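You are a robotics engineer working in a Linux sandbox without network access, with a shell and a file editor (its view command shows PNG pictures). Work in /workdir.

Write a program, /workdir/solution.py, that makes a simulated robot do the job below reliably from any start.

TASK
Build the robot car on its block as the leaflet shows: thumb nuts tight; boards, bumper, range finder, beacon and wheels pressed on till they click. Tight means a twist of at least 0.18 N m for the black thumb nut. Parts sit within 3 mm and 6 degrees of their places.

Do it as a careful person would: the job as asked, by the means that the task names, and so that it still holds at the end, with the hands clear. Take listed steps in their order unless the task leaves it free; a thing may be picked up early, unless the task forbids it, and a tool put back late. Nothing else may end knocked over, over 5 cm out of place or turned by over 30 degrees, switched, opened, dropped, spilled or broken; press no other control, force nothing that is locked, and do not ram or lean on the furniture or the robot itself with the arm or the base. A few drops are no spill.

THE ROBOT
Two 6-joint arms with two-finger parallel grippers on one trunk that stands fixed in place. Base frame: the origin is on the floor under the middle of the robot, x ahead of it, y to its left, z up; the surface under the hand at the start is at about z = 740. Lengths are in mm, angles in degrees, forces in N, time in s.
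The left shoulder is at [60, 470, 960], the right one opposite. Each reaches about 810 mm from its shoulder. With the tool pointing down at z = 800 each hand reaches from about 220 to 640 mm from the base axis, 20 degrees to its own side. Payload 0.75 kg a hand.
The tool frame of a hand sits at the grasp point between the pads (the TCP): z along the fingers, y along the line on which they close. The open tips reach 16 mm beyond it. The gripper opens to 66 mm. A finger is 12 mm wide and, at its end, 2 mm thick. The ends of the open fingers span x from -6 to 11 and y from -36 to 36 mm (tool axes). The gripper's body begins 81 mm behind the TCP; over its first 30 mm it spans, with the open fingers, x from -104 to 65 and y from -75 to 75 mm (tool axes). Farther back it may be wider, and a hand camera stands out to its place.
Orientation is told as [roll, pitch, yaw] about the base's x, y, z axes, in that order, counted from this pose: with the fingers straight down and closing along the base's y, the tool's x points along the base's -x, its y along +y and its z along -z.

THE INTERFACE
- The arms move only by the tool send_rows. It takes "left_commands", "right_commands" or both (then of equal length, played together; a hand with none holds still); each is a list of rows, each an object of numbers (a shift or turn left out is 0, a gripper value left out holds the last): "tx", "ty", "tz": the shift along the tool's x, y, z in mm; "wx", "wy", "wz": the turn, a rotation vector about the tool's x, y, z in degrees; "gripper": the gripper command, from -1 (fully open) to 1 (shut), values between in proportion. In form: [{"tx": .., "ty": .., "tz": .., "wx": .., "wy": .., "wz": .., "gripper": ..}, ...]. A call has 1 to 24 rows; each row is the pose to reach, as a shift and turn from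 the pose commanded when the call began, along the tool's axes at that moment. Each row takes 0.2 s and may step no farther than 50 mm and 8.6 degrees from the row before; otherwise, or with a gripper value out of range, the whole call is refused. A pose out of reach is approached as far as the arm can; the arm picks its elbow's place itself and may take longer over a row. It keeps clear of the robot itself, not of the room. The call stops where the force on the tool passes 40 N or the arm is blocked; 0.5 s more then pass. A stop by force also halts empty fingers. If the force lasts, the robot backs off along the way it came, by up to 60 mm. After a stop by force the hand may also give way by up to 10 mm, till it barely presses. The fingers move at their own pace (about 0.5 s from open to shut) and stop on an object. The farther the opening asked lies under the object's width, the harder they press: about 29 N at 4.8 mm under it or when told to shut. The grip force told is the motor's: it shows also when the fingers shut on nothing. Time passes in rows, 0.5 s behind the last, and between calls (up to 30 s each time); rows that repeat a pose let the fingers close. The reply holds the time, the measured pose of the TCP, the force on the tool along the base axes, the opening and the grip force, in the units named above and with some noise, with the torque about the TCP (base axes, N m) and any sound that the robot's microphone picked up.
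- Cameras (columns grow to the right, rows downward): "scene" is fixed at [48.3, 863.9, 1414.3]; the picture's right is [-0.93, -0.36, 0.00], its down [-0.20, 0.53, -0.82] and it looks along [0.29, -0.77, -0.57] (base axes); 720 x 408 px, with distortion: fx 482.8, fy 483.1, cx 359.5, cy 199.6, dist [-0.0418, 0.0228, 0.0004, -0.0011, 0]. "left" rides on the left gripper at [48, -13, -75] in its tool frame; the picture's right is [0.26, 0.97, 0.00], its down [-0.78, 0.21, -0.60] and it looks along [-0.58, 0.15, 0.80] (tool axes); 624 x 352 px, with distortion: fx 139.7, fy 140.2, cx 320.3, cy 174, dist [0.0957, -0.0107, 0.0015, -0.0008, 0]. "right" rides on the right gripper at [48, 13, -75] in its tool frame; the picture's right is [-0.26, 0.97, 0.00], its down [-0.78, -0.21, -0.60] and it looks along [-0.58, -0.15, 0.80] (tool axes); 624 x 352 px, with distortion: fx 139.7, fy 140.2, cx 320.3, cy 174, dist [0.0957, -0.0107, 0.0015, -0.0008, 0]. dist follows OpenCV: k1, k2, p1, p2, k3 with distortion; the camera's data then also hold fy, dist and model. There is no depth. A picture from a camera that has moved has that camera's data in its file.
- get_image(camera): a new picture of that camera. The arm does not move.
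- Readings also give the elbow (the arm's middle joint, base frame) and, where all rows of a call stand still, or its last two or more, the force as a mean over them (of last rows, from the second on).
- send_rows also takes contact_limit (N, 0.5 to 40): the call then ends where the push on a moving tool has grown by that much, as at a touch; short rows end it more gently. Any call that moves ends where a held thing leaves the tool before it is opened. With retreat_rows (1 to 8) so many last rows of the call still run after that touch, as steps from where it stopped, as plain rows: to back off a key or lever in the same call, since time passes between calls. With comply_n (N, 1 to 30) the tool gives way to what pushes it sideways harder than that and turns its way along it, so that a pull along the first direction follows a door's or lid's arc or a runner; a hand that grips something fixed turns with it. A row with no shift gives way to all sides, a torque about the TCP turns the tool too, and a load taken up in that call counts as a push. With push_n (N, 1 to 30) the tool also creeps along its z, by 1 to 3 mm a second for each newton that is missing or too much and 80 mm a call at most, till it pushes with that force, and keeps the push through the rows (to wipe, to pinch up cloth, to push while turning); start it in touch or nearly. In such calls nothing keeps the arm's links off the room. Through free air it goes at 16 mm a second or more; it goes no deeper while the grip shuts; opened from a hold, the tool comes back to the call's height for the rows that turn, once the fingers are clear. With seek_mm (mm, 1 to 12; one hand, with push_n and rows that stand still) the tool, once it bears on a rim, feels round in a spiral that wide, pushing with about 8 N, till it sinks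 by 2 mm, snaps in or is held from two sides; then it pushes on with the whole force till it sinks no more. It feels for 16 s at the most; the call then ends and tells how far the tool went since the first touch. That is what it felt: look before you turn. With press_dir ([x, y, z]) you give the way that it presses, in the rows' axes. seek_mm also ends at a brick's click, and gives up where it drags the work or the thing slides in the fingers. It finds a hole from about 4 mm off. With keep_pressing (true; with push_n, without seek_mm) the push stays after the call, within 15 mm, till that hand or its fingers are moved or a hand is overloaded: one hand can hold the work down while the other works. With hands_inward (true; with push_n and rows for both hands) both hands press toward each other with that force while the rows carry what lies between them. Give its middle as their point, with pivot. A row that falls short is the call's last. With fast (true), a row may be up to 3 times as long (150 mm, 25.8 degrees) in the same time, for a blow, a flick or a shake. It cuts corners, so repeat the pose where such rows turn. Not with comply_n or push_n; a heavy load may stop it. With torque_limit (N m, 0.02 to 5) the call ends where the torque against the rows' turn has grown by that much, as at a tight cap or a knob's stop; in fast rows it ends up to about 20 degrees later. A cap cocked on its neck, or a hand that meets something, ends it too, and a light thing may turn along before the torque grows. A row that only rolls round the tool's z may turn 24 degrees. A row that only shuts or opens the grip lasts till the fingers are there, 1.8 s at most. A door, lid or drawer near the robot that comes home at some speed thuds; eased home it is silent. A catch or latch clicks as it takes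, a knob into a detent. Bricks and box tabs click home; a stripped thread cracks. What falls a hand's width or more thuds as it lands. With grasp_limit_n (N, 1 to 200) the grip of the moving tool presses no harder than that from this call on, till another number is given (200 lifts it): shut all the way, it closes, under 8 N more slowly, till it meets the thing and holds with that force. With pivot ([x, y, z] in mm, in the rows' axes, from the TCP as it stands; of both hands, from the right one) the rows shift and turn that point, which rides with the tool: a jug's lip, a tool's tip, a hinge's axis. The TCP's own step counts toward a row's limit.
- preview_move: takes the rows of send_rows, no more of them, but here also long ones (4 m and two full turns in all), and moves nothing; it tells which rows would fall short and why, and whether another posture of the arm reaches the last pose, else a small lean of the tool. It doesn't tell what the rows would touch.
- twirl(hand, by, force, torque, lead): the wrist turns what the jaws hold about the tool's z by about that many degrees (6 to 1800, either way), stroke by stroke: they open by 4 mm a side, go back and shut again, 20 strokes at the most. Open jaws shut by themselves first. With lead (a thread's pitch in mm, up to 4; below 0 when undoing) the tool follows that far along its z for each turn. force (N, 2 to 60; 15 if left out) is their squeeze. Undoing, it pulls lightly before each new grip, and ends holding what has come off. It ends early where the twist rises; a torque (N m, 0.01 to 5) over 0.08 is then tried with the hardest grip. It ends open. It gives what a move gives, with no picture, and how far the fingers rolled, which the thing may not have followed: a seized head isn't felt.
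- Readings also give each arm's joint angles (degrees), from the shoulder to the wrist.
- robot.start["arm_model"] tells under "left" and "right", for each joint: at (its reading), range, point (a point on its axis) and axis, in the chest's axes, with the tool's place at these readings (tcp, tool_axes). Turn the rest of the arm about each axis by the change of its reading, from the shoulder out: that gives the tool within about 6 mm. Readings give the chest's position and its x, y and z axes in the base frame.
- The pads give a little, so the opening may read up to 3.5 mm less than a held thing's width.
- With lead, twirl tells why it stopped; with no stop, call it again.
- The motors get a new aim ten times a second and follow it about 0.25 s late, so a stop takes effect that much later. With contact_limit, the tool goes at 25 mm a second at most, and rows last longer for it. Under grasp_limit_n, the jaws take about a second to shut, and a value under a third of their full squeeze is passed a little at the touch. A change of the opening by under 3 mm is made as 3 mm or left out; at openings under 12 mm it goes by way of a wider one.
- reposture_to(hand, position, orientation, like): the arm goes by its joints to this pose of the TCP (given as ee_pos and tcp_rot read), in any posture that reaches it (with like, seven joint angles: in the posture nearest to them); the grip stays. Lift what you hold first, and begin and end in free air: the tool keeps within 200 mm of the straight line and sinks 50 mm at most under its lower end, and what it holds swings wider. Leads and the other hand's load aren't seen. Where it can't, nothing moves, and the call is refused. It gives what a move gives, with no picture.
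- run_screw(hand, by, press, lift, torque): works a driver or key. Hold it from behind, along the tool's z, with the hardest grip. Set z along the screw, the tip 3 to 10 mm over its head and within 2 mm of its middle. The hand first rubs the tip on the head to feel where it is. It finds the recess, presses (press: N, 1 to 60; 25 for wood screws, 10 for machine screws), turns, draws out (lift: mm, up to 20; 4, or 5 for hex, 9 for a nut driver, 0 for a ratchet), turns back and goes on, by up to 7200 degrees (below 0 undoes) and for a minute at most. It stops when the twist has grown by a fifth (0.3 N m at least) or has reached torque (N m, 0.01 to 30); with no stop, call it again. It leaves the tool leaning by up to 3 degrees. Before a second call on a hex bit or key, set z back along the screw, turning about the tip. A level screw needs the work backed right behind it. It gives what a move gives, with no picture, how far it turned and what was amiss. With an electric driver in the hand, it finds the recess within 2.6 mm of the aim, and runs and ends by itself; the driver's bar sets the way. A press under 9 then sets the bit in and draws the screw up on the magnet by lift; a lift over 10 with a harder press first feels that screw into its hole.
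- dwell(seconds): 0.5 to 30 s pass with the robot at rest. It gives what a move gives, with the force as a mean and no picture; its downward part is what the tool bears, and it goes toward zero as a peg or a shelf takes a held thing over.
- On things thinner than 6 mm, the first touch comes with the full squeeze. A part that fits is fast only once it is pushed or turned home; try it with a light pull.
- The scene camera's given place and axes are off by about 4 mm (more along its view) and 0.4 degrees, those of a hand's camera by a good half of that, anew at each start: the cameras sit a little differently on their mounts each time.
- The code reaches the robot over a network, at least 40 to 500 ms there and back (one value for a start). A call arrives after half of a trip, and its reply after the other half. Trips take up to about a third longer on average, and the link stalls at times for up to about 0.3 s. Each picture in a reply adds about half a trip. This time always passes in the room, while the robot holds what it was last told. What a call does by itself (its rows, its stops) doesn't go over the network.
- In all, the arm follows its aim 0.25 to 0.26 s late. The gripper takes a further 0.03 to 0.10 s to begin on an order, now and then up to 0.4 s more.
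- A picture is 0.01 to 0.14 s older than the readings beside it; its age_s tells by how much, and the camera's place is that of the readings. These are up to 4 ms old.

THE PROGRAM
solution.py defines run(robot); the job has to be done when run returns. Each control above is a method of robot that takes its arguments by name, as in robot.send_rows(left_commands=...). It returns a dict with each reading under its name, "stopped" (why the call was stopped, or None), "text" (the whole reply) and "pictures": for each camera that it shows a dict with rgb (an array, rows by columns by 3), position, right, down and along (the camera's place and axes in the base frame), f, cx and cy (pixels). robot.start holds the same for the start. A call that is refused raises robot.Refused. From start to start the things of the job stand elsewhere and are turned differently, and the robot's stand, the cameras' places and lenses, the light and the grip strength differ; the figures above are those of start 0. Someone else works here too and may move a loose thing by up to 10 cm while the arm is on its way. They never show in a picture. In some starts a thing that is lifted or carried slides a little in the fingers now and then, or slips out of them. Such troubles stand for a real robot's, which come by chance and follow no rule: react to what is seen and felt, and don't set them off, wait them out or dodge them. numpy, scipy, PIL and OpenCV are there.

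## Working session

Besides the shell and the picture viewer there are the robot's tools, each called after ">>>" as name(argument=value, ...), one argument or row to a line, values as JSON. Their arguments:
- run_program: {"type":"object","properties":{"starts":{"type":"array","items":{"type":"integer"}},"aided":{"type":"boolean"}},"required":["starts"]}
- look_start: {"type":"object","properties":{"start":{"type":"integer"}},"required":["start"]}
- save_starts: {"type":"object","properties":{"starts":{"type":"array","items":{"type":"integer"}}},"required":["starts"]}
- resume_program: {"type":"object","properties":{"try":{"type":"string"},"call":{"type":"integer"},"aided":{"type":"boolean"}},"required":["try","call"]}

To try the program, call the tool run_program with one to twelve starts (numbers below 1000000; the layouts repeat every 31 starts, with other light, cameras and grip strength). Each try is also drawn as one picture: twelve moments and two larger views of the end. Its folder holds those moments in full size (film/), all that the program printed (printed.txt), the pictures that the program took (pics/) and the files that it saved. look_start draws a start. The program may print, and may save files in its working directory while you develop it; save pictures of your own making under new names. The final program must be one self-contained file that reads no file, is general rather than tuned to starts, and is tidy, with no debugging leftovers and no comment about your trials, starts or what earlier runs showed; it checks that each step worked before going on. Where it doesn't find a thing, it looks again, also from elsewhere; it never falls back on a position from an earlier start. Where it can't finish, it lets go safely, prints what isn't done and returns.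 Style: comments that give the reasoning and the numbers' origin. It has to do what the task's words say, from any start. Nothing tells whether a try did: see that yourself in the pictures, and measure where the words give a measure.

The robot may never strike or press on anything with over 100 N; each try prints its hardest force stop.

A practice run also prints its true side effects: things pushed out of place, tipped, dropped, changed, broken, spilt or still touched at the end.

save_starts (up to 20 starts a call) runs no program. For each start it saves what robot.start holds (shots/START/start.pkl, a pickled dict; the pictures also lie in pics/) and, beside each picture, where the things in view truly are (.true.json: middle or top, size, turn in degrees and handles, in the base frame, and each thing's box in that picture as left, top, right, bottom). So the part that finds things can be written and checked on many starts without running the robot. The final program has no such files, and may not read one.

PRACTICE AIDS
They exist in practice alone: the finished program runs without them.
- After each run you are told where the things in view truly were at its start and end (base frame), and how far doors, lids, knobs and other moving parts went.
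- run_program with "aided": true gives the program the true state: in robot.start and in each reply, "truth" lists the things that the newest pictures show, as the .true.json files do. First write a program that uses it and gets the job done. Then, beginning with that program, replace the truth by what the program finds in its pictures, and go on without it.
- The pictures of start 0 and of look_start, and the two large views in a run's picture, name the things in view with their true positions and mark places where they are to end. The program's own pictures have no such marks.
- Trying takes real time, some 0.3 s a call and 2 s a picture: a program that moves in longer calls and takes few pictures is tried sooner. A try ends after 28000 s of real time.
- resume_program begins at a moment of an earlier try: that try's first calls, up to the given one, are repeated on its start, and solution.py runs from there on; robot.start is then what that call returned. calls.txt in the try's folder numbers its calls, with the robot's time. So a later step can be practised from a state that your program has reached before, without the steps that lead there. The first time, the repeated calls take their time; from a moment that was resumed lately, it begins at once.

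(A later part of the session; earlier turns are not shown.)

```bash
cd /workdir && wc -l src/*.py && cat src/f_kit.py
```

```text
   171 src/a_geometry.py
   227 src/b_models.py
   272 src/c_vision.py
   222 src/d_search.py
   307 src/e_arm.py
   192 src/f_kit.py
   237 src/g_bench.py
   233 src/h_plan.py
   407 src/i_move.py
   441 src/j_build.py
  2709 total


# ----------------------------------------------------------------------------------------------
# The parts: their places in the car and where they can be gripped.
# ----------------------------------------------------------------------------------------------

CHASSIS_TOP = 783.8     # the table's top and the block's height
DECK_TOP = 44.5         # over the chassis: the long spacer and the deck's thickness
ON_BACK = turn(Y * -90)
PINCH = np.array([2.6, 0.0, 14.0])      # the middle of the fingertips' faces, in the tool's axes
# Points of a fingertip's face that are 2.5 mm or more from its end.
PAD = grid((-1.5, 2.6, 6.8), [0], (13.5, 11, 8))
# The jaws needn't meet a part square to its faces: 12 degrees of slant along the closing line bring the
# wrist 45 mm nearer to the shoulder, or out of a neighbour's way. A hard part turns half way back.
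SLANTS = (0, 6, -6, 12, -12)


class Grip:
    """A pose of the tool in a part's frame as it comes and once the jaws are shut, the width held there
    and the opening to come with. Some grips only serve to fetch a part: held far from its middle, it
    would turn in the jaws when it meets a rim. In a rough one it may turn even as they shut."""

    def __init__(self, T, width, spare, cost, slant=0, kept=1.0, fetch=False, rough=False):
        self.T, self.shut = T, T @ pose(PINCH, turn(X * slant * (kept - 1))) @ pose(-PINCH)
        self.width, self.opening = width, min(width + spare, FULLY_OPEN)
        self.cost, self.slant, self.fetch, self.rough = cost, abs(slant), fetch or rough, rough


def pinches(axis, width, places, spare=14.0, cost=0.0, slants=SLANTS, kept=0.5, fetch=False):
    """All grips that close along an axis on one of these places; the first place is the best."""
    grips = []
    for y, angle, slant in itertools.product((axis, -axis), range(0, 360, 6), slants):
        z = turn(axis * angle) @ (Y if axis[2] else Z)
        R = np.c_[np.cross(y, z), y, z] @ turn(X * slant)
        grips += [Grip(pose(place - R @ PINCH, R), width / np.cos(np.radians(slant)), spare,
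                       cost + 0.04 * norm(np.subtract(place, places[0])) + abs(slant) / 4, slant, kept, fetch)
                  for place in places]
    return grips


def fetches(axis, width, *places):
    return pinches(axis, width, places, cost=1.3, slants=SLANTS[:3], fetch=True)


def overturn(height):
    return pose(Z * height, turn(X * 180))


class Part(Node):
    """seat is its place on the chassis, and entry how far out of that it meets its guides or stud.
    It looks the same every period degrees about its axis (0: it is round). push is the most that it
    gets to make it click, and thread how far it is screwed down, at 1 mm a turn. lying is how it is
    turned when it lies on the table as it came. After the half turn alike, only details tell it from
    itself; a reversible part is the same either way up."""

    def __init__(self, name, solids, seat, entry, grips, period=360, axis=Z, push=0, thread=0, lying=np.eye(3),
                 alike=None, reversible=False):
        super().__init__(name, np.eye(4), solids)
        self.seat, self.entry, self.period, self.axis = flat(*seat), entry, period, axis
        self.grips = [copy.copy(grip) for grip in grips if self.pinched(grip.T, grip.width)]
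        self.push, self.thread, self.lying, self.alike, self.reversible = push, thread, lying, alike, reversible
        self.out = axis if axis[2] else axis * np.sign(seat[1])      # the way in which it would come off
        self.skin, self.weight = surface(solids, 90), surface(solids, 1500)[0].mean(0)
        self.size, self.reach = np.sqrt(self.skin[3] * len(self.skin[0])), np.abs(self.corners[:, :2]).max()
        self.found = self.fitted = self.clicked = False
        self.grip = None
        # How sure it is that it doesn't lie turned by alike. The kit isn't laid out upside down.
        self.votes = np.inf if alike is not None and alike[2, 2] < 0 else 0.0

    def pinched(self, tool, width):
        """Whether both fingertips bear on it, with the tool at this pose in its frame."""
        pads = apply(tool, np.vstack([PAD + Y * s * (width / 2 - 1) for s in SIDES]))
        return distance(self.solids, pads).reshape(2, -1).min(1).max() < 0.5

    def distrust(self, grip):
        """Make the grips like this one dearer, and by half as much their mirror images, which only see it otherwise."""
        for other, alike in itertools.product(self.grips, (np.positive, np.abs)):
            other.cost += 1.5 * (np.abs(alike(other.T[:3, 1:3]) - alike(grip.T[:3, 1:3])).max() < 0.2)

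    def resting(self, R):
        """Its pose when it lies on the table, turned by R, with its middle over the origin."""
        return pose((*-(R @ self.middle)[:2], TABLE_TOP - (self.corners @ R[2]).min()), R)

    def raised(self):
        """How high it is over the table."""
        return apply(self.world(), self.corners)[:, 2].min() - TABLE_TOP

    def twins(self, T):
        return [T @ pose(R=turn(self.axis * angle)) for angle in range(0, 360, self.period or 12)]

    def twin(self, T, like):
        return min(self.twins(T), key=lambda twin: norm(turn_of(inverse(twin) @ like)))

    def levelled(self, T):
        """The same pose, told so that the grips suit it: they close along the y of a round part."""
        if self.reversible and T[2, 2] < -0.5:
            T = T @ overturn(self.low[2] + self.high[2])
        return T @ flat(0, 0, 0, heading(T[2, :3])) if self.axis[2] and not self.period else T

    def off(self, T):
        """By how many mm and degrees it is off a pose."""
        here = self.world()
        if not self.period:
            angle = np.degrees(np.arccos(min((here[:3, :3] @ self.axis) @ (T[:3, :3] @ self.axis), 1)))
        else:
            angle = norm(turn_of(inverse(self.twin(T, here)) @ here))
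        return norm(self.centre() - apply(T, self.middle)), angle

    def unlike_turns(self, turns, known, differ):
        """Add to the known turns those that differ from all their twins."""
        for R in turns:
            if all(differ(R, twin[:3, :3]) for other in known for twin in self.twins(pose(R=other))):
                known.append(R)
        return known

    def overturns(self):
        """The quarter and half turns about its weight after which it isn't the same."""
        turns = self.unlike_turns(Rotation.create_group("O").as_matrix(), [], lambda a, b: np.abs(a - b).max() > 0.3)
        return [pose(self.weight, R) @ pose(-self.weight) for R in turns]

    def rests(self):
        """The turns in which it can lie: as it came, and on the faces of its hull from which it takes
        a tilt of 4 degrees to topple it, the steadiest first."""
        faces = []
        for *down, _ in np.unique(ConvexHull(self.corners).equations.round(2), axis=0):
            R = Rotation.align_vectors(-Z, down)[0].as_matrix()
            points = (self.corners - self.weight) @ R.T
            sole = ConvexHull(points[points[:, 2] < points[:, 2].min() + 0.6, :2], qhull_options="QJ")
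            faces.append((np.degrees(np.arctan(sole.equations[:, 2].max() / points[:, 2].min())), R))
        steady = [self.levelled(pose(R=R))[:3, :3] for tilt, R in sorted(faces, key=lambda face: -face[0]) if tilt > 4]
        return self.unlike_turns(steady, [self.lying], lambda a, b: a[2] @ b[2] < 0.97)

    def nearest_rest(self):
        """Its turn if it lay on the nearest of these faces, and how many degrees that is off."""
        R = self.world()[:3, :3]
        up = max((T[2, :3] for rest in self.rests for T in self.twins(pose(R=rest))), key=lambda up: up @ R[2])
        tilt = Rotation.align_vectors(Z, R @ up)[0]
        return tilt.as_matrix() @ R, np.degrees(tilt.magnitude())


def kit():
    """In the leaflet's order. Seats, entries and grips follow from the models' sizes."""
    motor = (pinches(Y, 18.2, [(4, 0, 14), (9, 0, 16), (-9, 0, 14), (-20, 0, 13.5), (-27, 0, 14.5), (28, 0, 17)])
             + pinches(Z, 21.6, [(6, 0, 11)], cost=1, slants=[0]) + fetches(Y, 18.2, (28, 0, 4.6), (-27, 0, 7.5)))
    clamp = (pinches(X, 22.4, grid([0], (0, 12, -12, 24, -24), (5.5, 7)))
             + fetches(X, 22.4, *grid([0], (42, -42), [7.5]))
             + [grip for s in SIDES for grip in pinches(Y, 23.8, grid([0], [s * 28], (14.5, 16.5)), cost=2)])
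    bumper = (pinches(X, 17.5, grid([-2], (0, 12, -12), [13])) + fetches(X, 17.5, *grid([-2], (28, -28, 42, -42), [13]))
              + fetches(Z, 19.8, *grid([0], (0, 14, -14), [10])) + fetches(Z, 13.2, *grid([0], (32, -32), [13.2])))
    nut = pinches(Y, 25.4, [(0, 0, 10)], slants=[0]) + pinches(Y, 25.4, [(0, 0, 7.5)], cost=1, slants=[0], fetch=True)
    # A wheel that lies flat is as wide as the jaws. They take a chord that leaves 2 mm a side; from a
    # shorter one it would be squeezed out.
    wheel = pinches(Y, 25.4, [(0, 0, 27), (0, 0, 29.5)], kept=0.9) + fetches(X, 61.5, *grid([0], (0, 4, -4), [15]))
    # The deck is wider than the jaws. They take the range finder's guides, which lie nearly in line
    # with its weight, and as low down as the lean allows: the guides are only 5 mm high.
    # The camera has to be on the outer side, or the deck would hide the car from it.
    deck = [grip for grip in pinches(X, 22.1, grid([-102.55], (13.2, -13.2), (7.1, 7.7, 8.3, 8.9)), spare=8,
                                     slants=[0])
            if grip.T[1, 0] * apply(grip.T, PINCH)[1] > 0]
    for grip in deck:
        grip.cost = apply(grip.T, PINCH)[2] - 7.1 + 20 * abs(grip.T[1, 2])      # leaning, it holds badly
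    return [
        Part("left motor", motor_model(1), (57.65, 42, 0), 8, motor, alike=overturn(21.6)),
        Part("right motor", motor_model(-1), (57.65, -42, 0), 8, motor, alike=overturn(21.6)),
        Part("cell pack", cells_model(), (5, 0, 0), 9, pinches(X, 29.6, grid([0], (0, 10, -10, 20, -20), [17]))
             + pinches(Y, 57.8, [(0, 0, 17)], cost=1) + pinches(Z, 29.6, [(0, 0, 15)], cost=1), 180),
        Part("motor clamp", clamp_model(), (75, 0, 17), 40, clamp, 180),
        Part("bumper", bumper_model(), (-102, 0, 0), 5, bumper, push=33),
        Part("driver board", driver_model(), (-41, 0, 0), 6, pinches(X, 43, grid([0], [0], (4, 5.5)))
             + pinches(Y, 43, grid([0], [0], (4, 5.5))), push=25),
        Part("long spacer", spacer_model(40), (-75, 0, 0), 57, pinches(Y, 15.6, [(0, 0, 28), (0, 0, 20)], slants=[0])
             + fetches(Z, 40, (0, 0, 20), (3.5, 0, 20)), 0, reversible=True),
        Part("short spacer", spacer_model(13), (75, 0, 27), 30, pinches(Y, 15.6, [(0, 0, 7.5)], slants=[0])
             + fetches(Z, 13, (0, 0, 6.5), (3.5, 0, 6.5)), 0, reversible=True),
        Part("deck", deck_model(), (0, 0, 40), 17, deck),
        Part("front nut", nut_model(), (-75, 0, DECK_TOP), 12.5, nut, 0, thread=6),
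        Part("rear nut", nut_model(), (75, 0, DECK_TOP), 12.5, nut, 0, thread=6),
        Part("controller board", controller_model(), (27.2, 0, DECK_TOP), 5,
             pinches(X, 60.6, grid([0], (0, 10, -10, 20, -20), (4.5, 6))) + fetches(X, 60.6, (0, 32, 5), (0, -32, 5)),
             push=21),
        Part("breadboard", breadboard_model(), (-35.85, 0, DECK_TOP), 5,
             pinches(X, 44, grid([0], (0, 6, -6, 12, -12), (5.5, 7))) + fetches(X, 44, *grid([0], (30, -30), (6, 4))),
             push=25, alike=flat(0, 0, 0, 180)),
        Part("battery", battery_model(), (101.15, 0, DECK_TOP), 18, pinches(Y, 26, [(0, 0, 32), (0, 0, 25), (0, 0, 39)])
             + pinches(X, 17, [(0, 0, 32), (0, 0, 25)]), 180, alike=overturn(46.1)),
        Part("beacon", beacon_model(), (-74.8, -30, DECK_TOP), 5, pinches(Y, 16.2, [(0, 0, 20)]), 0,
             push=17, lying=ON_BACK),
        Part("range finder", finder_model(), (-104.05, 0, DECK_TOP), 5, pinches(Y, 44.8, [(2, 0, 18.2)]),
             push=21, lying=ON_BACK),
        Part("left wheel", wheel_model(), (78.7, 70, 11), 7, wheel, 0, Y, push=17),
        Part("right wheel", wheel_model(), (78.7, -70, 11), 7, wheel, 0, Y, push=17)]
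```

```bash
cd /workdir && cat src/j_build.py
```

```text
# ----------------------------------------------------------------------------------------------
# Building.
# ----------------------------------------------------------------------------------------------

# A part goes in from about 1 mm off, and the arm scatters by half of that.
# The third number turns it, by so many mm at its ends.
PECKS = [(0, 0, 0), (0, 0, 0), *[(*p, 0) for p in circle((0, 0), 1.1, 6)[[0, 3, 1, 4, 2, 5]]], (0, 0, 1), (0, 0, -1),
         *[(*p, k % 3 - 1) for k, p in enumerate(circle((0, 0), 2.1, 11)[np.arange(11) * 4 % 11])]]
TIGHT = 0.18            # N m, from the task
MOST_TILT = 4.0         # degrees at which a part still goes into guides that leave it 2 mm
MOST_STEPS, MOST_TROUBLES = 32, 8             # for one part


def tilted(T, angle):
    return [pose(T[:3, 3], turn((x, y, 0)) @ T[:3, :3]) for x, y in circle((0, 0), angle, 8)]


class Builder(Handler):
    """Takes the parts in order, fits each in its own way and checks it."""

    def __init__(self, robot):
        super().__init__(robot)
        self.done, self.leg, self.leadings_left = [], None, 10

    def seat(self, part):
        """What goes on the deck goes where the deck really is."""
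        on_deck = self.deck.fitted and part.seat[2, 3] == DECK_TOP and not part.thread
        return (self.deck.world() @ inverse(self.deck.seat) if on_deck else self.chassis.T) @ part.seat

    def next_leg(self, part):
        """If a loose part leaves no room for a grip, that part is taken out of the way first."""
        seats, obstacles = part.twins(self.seat(part)), self.obstacles(part)
        loose = [p for p in self.parts if p in obstacles and not p.fitted]
        for goals in (seats, [T for seat in seats for T in tilted(seat, MOST_TILT)]):
            if leg := plan(self.arms, part, goals, obstacles):
                return leg
            if wish := plan(self.arms, part, goals, [node for node in obstacles if node not in loose]):
                for other in loose:
                    if np.isinf(crowding(part, wish.start, wish.grip, False, [other])):
                        if leg := plan(self.arms, other, [], self.obstacles(other)):
                            return leg
        raise Failed(f"no hand has the reach and the room for the {part.name}")

    def install(self, part):
        """After any trouble the hand is freed and the part looked for anew."""
        handled, troubles, failed = part, 0, None
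        for _ in range(MOST_STEPS):
            self.leg = None
            try:
                if not (handled.found and part.found):
                    self.recover(part if handled.found else handled)
                    if failed and norm(failed.part.centre() - apply(failed.start, failed.part.middle)) < 8:
                        failed.part.distrust(failed.grip)      # it lies as before, so the same would happen again
                    failed = None
                    continue
                self.reseat()
                if part.axis[1] and not part.votes:
                    self.face_out(part)
                leg = self.leg = self.next_leg(part)
                handled = leg.part
                note("leg", handled.name, leg.arm.side, leg.cost, leg.last, "lean", [round(np.degrees(np.arccos(-(T @ leg.grip.T)[2, 2].clip(-1, 1)))) for T in (leg.start, leg.end)], apply(leg.grip.T, PINCH), "slant", leg.grip.slant, "ROUGH" * leg.grip.rough)
                if self.approach(leg):
                    self.pick(leg.arm, leg.part, leg.grip)
                    if leg.last:
                        return self.insert(leg.arm, part, part.twin(self.seat(part), leg.end))
                    self.set_down(leg.arm, leg.end)
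            except Failed as trouble:
                print(f"Trouble: {trouble}.")
                note("TROUBLE", trouble)
                if failed := self.leg:
                    self.withdraw(failed)
                handled.found, troubles = False, troubles + (1 if self.leg else 3)      # a search is thorough
                if troubles >= MOST_TROUBLES:
                    break
        raise Failed(f"the {part.name} couldn't be fitted")

    def refit(self):
        """Fit anew what has popped out of its catch, up to three times."""
        for part in self.done * 3:
            if part.push and not part.clicked:
                print(f"Trouble: the {part.name} has come loose.")
                part.fitted = part.found = False
                self.install(part)

    def recover(self, part):
        """Find a part again, and then whatever that search has shown to be gone."""
        others = [other for other in self.parts if other.found]
        try:
            self.look_for(part)
        finally:
            self.round_up(others)

    def look_at_car(self):
        self.follow_chassis(self.glances(self.round_about(self.chassis.centre() + Z * 30, 110, (-120, 0, 120))))

    def reseat(self):
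        """Lead the car back between the block's lips and 3 mm on, by the stud or nut at the end that is
        farther out. Where there is no room for that any more, it is built where it lies."""
        def back(nut):
            return ((self.block.T - self.chassis.T) @ (*nut.seat[:2, 3], 0, 1))[:3] * (1, 1, 0)

        while self.leadings_left and not np.allclose(self.chassis.T, self.block.T):
            nut = max((part for part in self.parts if part.thread), key=lambda part: norm(back(part)))
            self.leadings_left -= 1
            if way := stroke(self.arms, nut, self.seat(nut), self.obstacles(nut)):
                (arm, grip, yaws), height = way, nut.T[2, 3] if nut.fitted else DECK_TOP - 3
                handle = self.chassis.T @ flat(*nut.seat[:2, 3], height, np.median(yaws)) @ grip.T
                self.lead(arm, handle, shifted(handle, back(nut) * (1 + 3 / norm(back(nut)))), grip.width + NUT_PLAY)
                self.look_at_car()

    def straighten(self, clamp):
        """The clamp turns freely on its stud till the nut is tight, and the deck is going to cover it."""
        for _ in range(4):
            views = [e.view for e in self.glances(self.round_about(clamp.centre(), 90, (-120, 0, 120)))]
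            for view in views[:1]:
                snap(view, self.with_last(clamp), [clamp], clamp, np.outer(evenly(20, 2), np.eye(6)[5]), 28)
            clamp.expect(np.multiply(IN_SEAT, (1, 1, 1, 1, 1, 3)))
            fit(views, self.with_last(clamp), [clamp], [clamp])
            seats, angle = clamp.twins(self.seat(clamp)), clamp.off(self.seat(clamp))[1]
            note("clamp", angle)
            if angle < 2.5 or not (leg := cheapest(self.arms, clamp, clamp.grips, [], seats, self.obstacles(clamp))):
                break
            yaw = turn_of(inverse(leg.start) @ clamp.twin(leg.end, leg.start))[2]
            goal = leg.start @ flat(0, 0, 0, yaw + 2 * np.sign(yaw))      # it stays up to 4 degrees behind the pads
            self.lead(leg.arm, leg.start @ leg.grip.T, goal @ leg.grip.T, leg.grip.opening)
        if angle > 6:
            self.done.remove(clamp)

    def lead(self, arm, handle, goal, opening):
        """Move something without lifting it; a look has to tell what came of it. Its friction holds the
        soft arm back, so that aims on by what is missing."""
        with contextlib.suppress(Failed):
            self.use(arm)
            self.travel(arm, backed(handle, STANDOFF), opening)
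            self.sight_car(arm, arm.view())
            arm.settle(handle, (1.2, 1.2, 1.5), PINCH, 3)
            arm.grip(0)
            aim = goal
            for _ in range(3):
                arm.follow(arm.line(aim), 0.15, free=False)
                note("leading", arm.width, goal[:3, 3] - handle[:3, 3], arm.miss(goal, PINCH))
                aim = shifted(aim, arm.miss(goal, PINCH).clip(-6, 6) * (0.7, 0.7, 0))
            self.let_go(arm, opening)

    def withdraw(self, leg):
        """Free the hand: a part that it still holds goes back to where it was taken from, unless it is caught."""
        arm, part = leg.arm, leg.arm.held
        if part and arm.width > 5:
            try:
                self.draw_out(arm, part.out * (part.entry + HOVER), 0.25)
                return self.set_down(arm, leg.start)
            except Failed as trouble:
                print(f"Trouble: {trouble}.")
                note("TROUBLE in withdrawing", trouble)
        self.let_go(arm, max(arm.width + RELEASE, leg.grip.opening))

    def pecks(self, arm, seat, mouth=(0, 0, 0)):
        """Lower the held part again and again, each time a little beside, and yield where its mouth
        has got to. Sliding it about on the rim instead would drag the chassis along."""
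        part = arm.held
        axes, entry = np.c_[X, np.cross(part.out, X), part.out], part.entry

        def above(height, x=0.0, y=0.0, twist=0.0):
            yaw = np.degrees(twist / part.reach) * bool(part.period)
            return self.holding(arm, shifted(seat @ flat(0, 0, 0, yaw), axes @ (x, y, height)))

        def off():
            return (apply(part.world(), mouth) - apply(seat, mouth)) @ axes

        self.travel(arm, above(entry + HOVER))
        self.watch(arm, 0.4)
        for count, beside in enumerate(PECKS):
            if not self.has_room(arm, shifted(seat, part.out * 3)):
                raise Failed(f"the {part.name} has slid too far in the jaws")
            self.go(arm, above(entry + 5, *beside), 0.25)
            if count % 3 == 0:
                self.watch(arm, 0.4)
            self.go(arm, above(max(entry - 9, -2), *beside), 0.1, free=False)
            note("peck", np.array(beside), off())
            yield off()
            self.go(arm, above(entry + 10, *off()[:2], beside[2]), free=False)
        raise Failed(f"the {part.name} doesn't go in")

    def insert(self, arm, part, seat):
        """Only at the very end of the arm's reach does a part go in tilted."""
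        goal = max([seat] + tilted(seat, MOST_TILT / 2) + tilted(seat, MOST_TILT),
                   key=lambda T: min(arm.slack(self.holding(arm, shifted(T, -Z * 2))), 1.2))
        note("TILTED", turn_of(goal @ inverse(seat)), arm.slack(self.holding(arm, shifted(goal, -Z * 2)))) if goal is not seat else None
        (self.hinge if part is self.deck else self.click_in if part.push else self.lower_in)(arm, goal)
        wide = np.vstack([apply(backed(arm.tool.T, by), hand_points(part.grip.opening)[0]) for by in (0, 20, STANDOFF)])
        spare = np.inf if clearance(self.obstacles(part), wide) > 3 else RELEASE
        self.let_go(arm, min(part.grip.opening, part.grip.width + spare), self.chassis)
        self.verify(arm, part, shifted(seat, Z * part.thread))

    def lower_in(self, arm, seat):
        """Heights are known to 2.5 mm or so; a part is in once it is 4 mm under the rim. If it sticks on a
        stud, pulling it up would lift the car, while it slides the rest of the way once it is let go."""
        part = arm.held

        def height():
            return part.world()[2, 3] - seat[2, 3]

        for off in self.pecks(arm, seat):
            if off[2] < max(part.entry - 4, part.thread + 3.5):
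                home = shifted(seat, (*off[:2], part.thread - 3))
                self.go(arm, self.holding(arm, home), 0.2, free=False)
                note("lowered", height())
                if height() < part.thread + 4:
                    return
                self.watch(arm)               # it may have slid up in the jaws instead
                note("seen at", height())
                if height() < part.entry - 4:
                    return self.go(arm, self.holding(arm, home), 0.2, free=False)

    def click_in(self, arm, seat):
        """The guides are too low to tell their rim from the catch for sure, but the click tells.
        The part is pressed where it lands lower than it has so far, and now and then in any case."""
        part, rim, presses = arm.held, arm.held.entry + 0.3, 0
        try:
            for count, off in enumerate(self.pecks(arm, seat)):
                if not part.clicked and (off[2] < rim - 1.3 or count % 4 == 3):
                    self.press(arm, part)
                    rim, presses = min(rim, off[2] + 0.6), presses + 1
                    if presses == 4:              # a new grip is more promising than a fifth push
                        raise Failed(f"the {part.name} doesn't click")
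                    if not part.clicked:          # the push may have turned it in the jaws
                        self.watch(arm)
                if part.clicked:
                    return
        except Failed:
            if not part.clicked:                  # what has clicked must never be pulled at
                raise

    def press(self, arm, part):
        """Push ever harder till the part clicks, then ease off. A catch holds less than the arm's friction,
        so 4 N stay on it till the jaws open."""
        start, goal = arm.q.copy(), arm.q.copy()
        newton = arm.bearing(start, part.centre(), -part.out)
        for force in range(9, part.push + 1, 4):
            last, goal = goal, start + force * newton
            stopped = arm.follow([last, goal], 0.3, free=False)
            note("press", force, int(part.clicked), stopped and stopped[:60], arm.reply[arm.side + "_contact_force"], arm.reply[arm.side + "_wrist_torque"], (arm.q - start).round(1))
            if stopped:                       # the robot has eased off by itself
                return
            if part.clicked:
                break
        arm.relax(4 * newton * part.clicked)

    def hinge(self, arm, seat):
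        """Thread the deck on the front stud with its rear end up, then swing that down on the other."""
        deck, front = arm.held, seat @ flat(-75, 0, 0)

        def swung(rear_up, beside=0.0):
            return front @ step((0, 0, 0, 0, -np.degrees(rear_up / 150), np.degrees(beside / 150))) @ flat(75, 0, 0)

        def over(x):
            """Where the hole at x is; the deck may tip in the jaws, so this takes a look."""
            self.watch(arm)
            note("hole", x, apply(inverse(seat) @ deck.world(), (x, 0, 0)))
            return apply(inverse(seat) @ deck.world(), (x, 0, 0))

        off = next(off for off in self.pecks(arm, swung(10), (-75, 0, 0))
                   if off[2] < deck.entry - 4 and over(-75)[2] < deck.entry - 3)
        off, drift = np.r_[off[:2] / 3, deck.entry - 7], 0.0      # most of that is the hole's play, not an error
        for beside in (0, 0, 0, 1.2, -1.2, 2.4, -2.4):
            self.go(arm, self.holding(arm, shifted(swung(12, beside - drift), off)), 0.2, free=False)
            self.go(arm, self.holding(arm, shifted(swung(1, beside - drift), off)), 0.1, free=False)
            if (hole := over(75))[2] < deck.entry - 2.5:
                return self.go(arm, self.holding(arm, shifted(seat, (*off[:2], -2.5))), 0.2, free=False)
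            drift += 0.7 * (hole[1] - off[1] - beside)      # a hole that misses glides off to that side
        raise Failed("the deck doesn't go on the rear stud")

    def verify(self, arm, part, seat):
        """A part is in its seat if it has clicked, or unless it clearly shows to be somewhere else.
        One picture can mislead along its view, so a doubt is settled from round about."""
        def misfit(views, nodes):
            part.T = home
            part.expect(IN_SEAT, pose(part.centre()))
            seated = fit(views, nodes, [part], [part])[part][0]
            part.T = released
            elsewhere = self.jostle(part, views, nodes)
            shift = apply(part.T, part.middle) - apply(seat, part.middle)
            yaw = np.radians(turn_of(inverse(seat) @ part.T)[2]) * bool(part.period)
            note("placed", part.name, seated, "else", elsewhere, shift, np.degrees(yaw))
            off = max(shift[2], norm(shift) / 2, abs(yaw) * part.reach)
            return off * clearly_better(elsewhere, max(seated, 0.75 * AGREES))

        seat = inverse(self.chassis.T) @ part.twin(seat, part.world())
        view, released, part.T = arm.view(), part.T, seat
        part.expect(IN_SEAT, pose(part.centre()))
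        car_agrees, home = self.sight_both(arm, part, view)[1], part.T
        note("car", car_agrees)
        if moved := car_agrees < 1.3 * AGREES:
            self.look_at_car()
        if not part.push and (moved or misfit([view], self.scene(arm, part)) > 2.5):
            if (off := misfit([e.view for e in self.close_looks(part, part.centre())], self.with_last(part))) > 2.5:
                raise Failed(f"the {part.name} sits {off:.0f} mm high or askew")
        part.T, part.fitted = home, True

    def tighten(self, nut):
        """Whether a nut has gone down only shows from the side."""
        for _ in range(4):
            self.reseat()
            if not (way := stroke(self.arms, nut, self.seat(nut), self.obstacles(nut))):
                raise Failed(f"no hand has room to turn the {nut.name}")
            arm, grip, yaws = way
            try:
                self.screw(nut, arm, grip, yaws)
                for T in itertools.islice(self.viewpoints(arm, nut.centre(), 60, (0, 40, -40), 40), 1):
                    self.travel(arm, T)
                return self.verify(arm, nut, self.seat(nut))
            except Failed as trouble:
                print(f"Trouble: {trouble}.")
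                note("TROUBLE", trouble)
                self.let_go(arm, grip.width + 14)
                self.look_at_car()
        raise Failed(f"the {nut.name} isn't tight")

    def screw(self, nut, arm, grip, yaws):
        """Run a nut down stroke by stroke, counting its turns, then turn on till the jaws slip, which they
        do at 0.4 N m or so."""
        seat, opening, longest = self.seat(nut), grip.width + NUT_PLAY, yaws[0] - yaws[-1]

        def height():
            return nut.T[2, 3] - DECK_TOP

        def sink(by):
            nut.T = shifted(nut.seat, Z * np.clip(height() - by, 0, nut.thread))

        def tools(span):
            """Aimed 1 mm low, so that the hand never lifts the car by the nut."""
            return np.array([seat @ flat(0, 0, height() - 1, yaw) @ grip.T for yaw in yaws if yaw <= yaws[-1] + span])

        def swing(span, width, pieces=1, enough=np.inf, **options):
            """Go back with open jaws, then clockwise. Returns the torque read after each piece."""
            path, twists = arm.joints(tools(span)), []
            back = arm.joints(tools(longest))[::-1]
            back = back[np.abs(back - arm.q).sum(1).argmin():len(path)]
            self.check(arm, arm.follow(np.vstack([arm.q, back[1:], path[0]]), width=opening))
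            for piece in np.array_split(path[1:], pieces):
                stopped = arm.follow(np.vstack([arm.q, piece]), width=width, free=False, **options)
                twists.append(np.nan if stopped else arm.reply[arm.side + "_wrist_torque"][2])
                if twists[-1] >= enough:
                    break
            note(span, stopped and stopped[:70], height(), arm.width, np.array(twists), arm.miss(tools(span)[-1], PINCH))
            if arm.width < grip.width - 4:
                raise Failed(f"the jaws missed the {nut.name}")
            return np.array(twists)

        def look():
            agreement = self.sight_car(arm, arm.view())
            note("car", agreement)
            if agreement < AGREES:
                raise Failed("the car isn't where it was")

        sink(0)
        note("stroke", arm.side, np.degrees(np.arccos(-grip.T[2, 2])), yaws[0], yaws[-1], height())
        self.use(arm)
        self.travel(arm, backed(tools(0)[0], STANDOFF), opening)
        look()
        arm.settle(tools(0)[0], (1.2, 1.2, 1.5), PINCH, 3)
        count = 0
        while height() > 0.4:
            # In a long stroke the jaws would walk off a tight nut, so the last turns stop at a rising twist.
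            span, count = min(longest, max(height() * 360 - 100, 36)), count + 1
            if np.isnan(swing(span, 0, **({"torque_limit": 0.15} if height() < 2.5 else {}))[0]):
                break
            sink(span / 360)
            if count % (1 + 280 // longest) == 0:
                look()
        # The torque that is read holds the joints' friction; strokes with open jaws tell how much at most.
        # The knurl makes the jaws' hold rise and fall every 30 degrees, so it is read thrice a stroke. Jaws
        # that slip for longer than that would walk off the nut and drag the car along.
        friction, twists = np.nanmax([0, *swing(36, opening, 3), *swing(36, opening, 3)]), np.zeros(2)
        while len(twists) < 1400 // min(longest, 36) and sum(twists >= TIGHT) < 10 and sum(twists >= 1.5 * TIGHT) < 3:
            twists = np.append(twists, np.nan_to_num(swing(36, 0, 3, friction + TIGHT) - friction).max())
            sink(min(longest, 36) / 360)
        note("twists", twists[twists > 0.1])
        self.let_go(arm, opening)
        if sorted(twists)[-2] < TIGHT:
            raise Failed(f"the {nut.name} didn't get tight")
        print(f"The {nut.name} took a twist of {sorted(twists)[-2]:.2f} N m.")

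    def review(self):
        """Look at both ends of the finished car from both sides. Returns the outer parts that never show."""
        outside = [part for part in self.parts if part.seat[2, 3] > 30 or "wheel" in part.name]
        best = dict.fromkeys(outside, 0.0)
        for arm, end in itertools.product(self.arms, (-90, 40)):
            self.use(arm)
            for T in itertools.islice(self.viewpoints(arm, self.deck.centre() + X * end, 150, (0, 30, -30), 35), 1):
                self.travel(arm, T, FULLY_OPEN)
                seen = arm.sight(arm.view(), self.known() + arm.fingers, [], self.car())
                best = {part: max(best[part], seen[part][0]) for part in outside}
        note("review", {part.name: round(agreement, 2) for part, agreement in best.items()})
        return [part for part in outside if best[part] < 1.5 * AGREES]

    def build(self):
        self.find_all(self.survey())
        self.round_up(self.parts)
        checkpoint(self, "found")  # dev
        self.assemble()  # dev

    def assemble(self):  # dev
        for part in self.parts:
            if part.fitted: continue  # dev
            if part is self.deck:
                self.reseat()
                self.straighten(self.part("motor clamp"))
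            self.install(part)
            if part.thread:
                self.tighten(part)
            self.done.append(part)
            self.refit()
            checkpoint(self, part.name)  # dev
        self.reseat()
        for part in self.review():
            self.done.remove(part)

    def rest(self):
        """Put down what a hand still holds, and take both hands away from the car, first aside and then up."""
        for arm in self.arms:
            with contextlib.suppress(Failed):
                if arm.held:
                    self.withdraw(self.leg)
                self.travel(arm, station(arm.side, *PARKED), FULLY_OPEN)
        for arm in self.arms:
            with contextlib.suppress(Failed):
                self.travel(arm, station(arm.side, *AT_EASE))


def run(robot):
    builder = Builder(robot)
    try:
        builder.build()
    except Exception as trouble:              # whatever it is, the hands have to let go safely
        print(f"Stopped: {trouble}.")
    builder.rest()
    missing = [part.name for part in builder.parts if part not in builder.done or (part.push and not part.clicked)]
    print("Not done: " + ", ".join(missing) + "." if missing else "The car is built.")
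```

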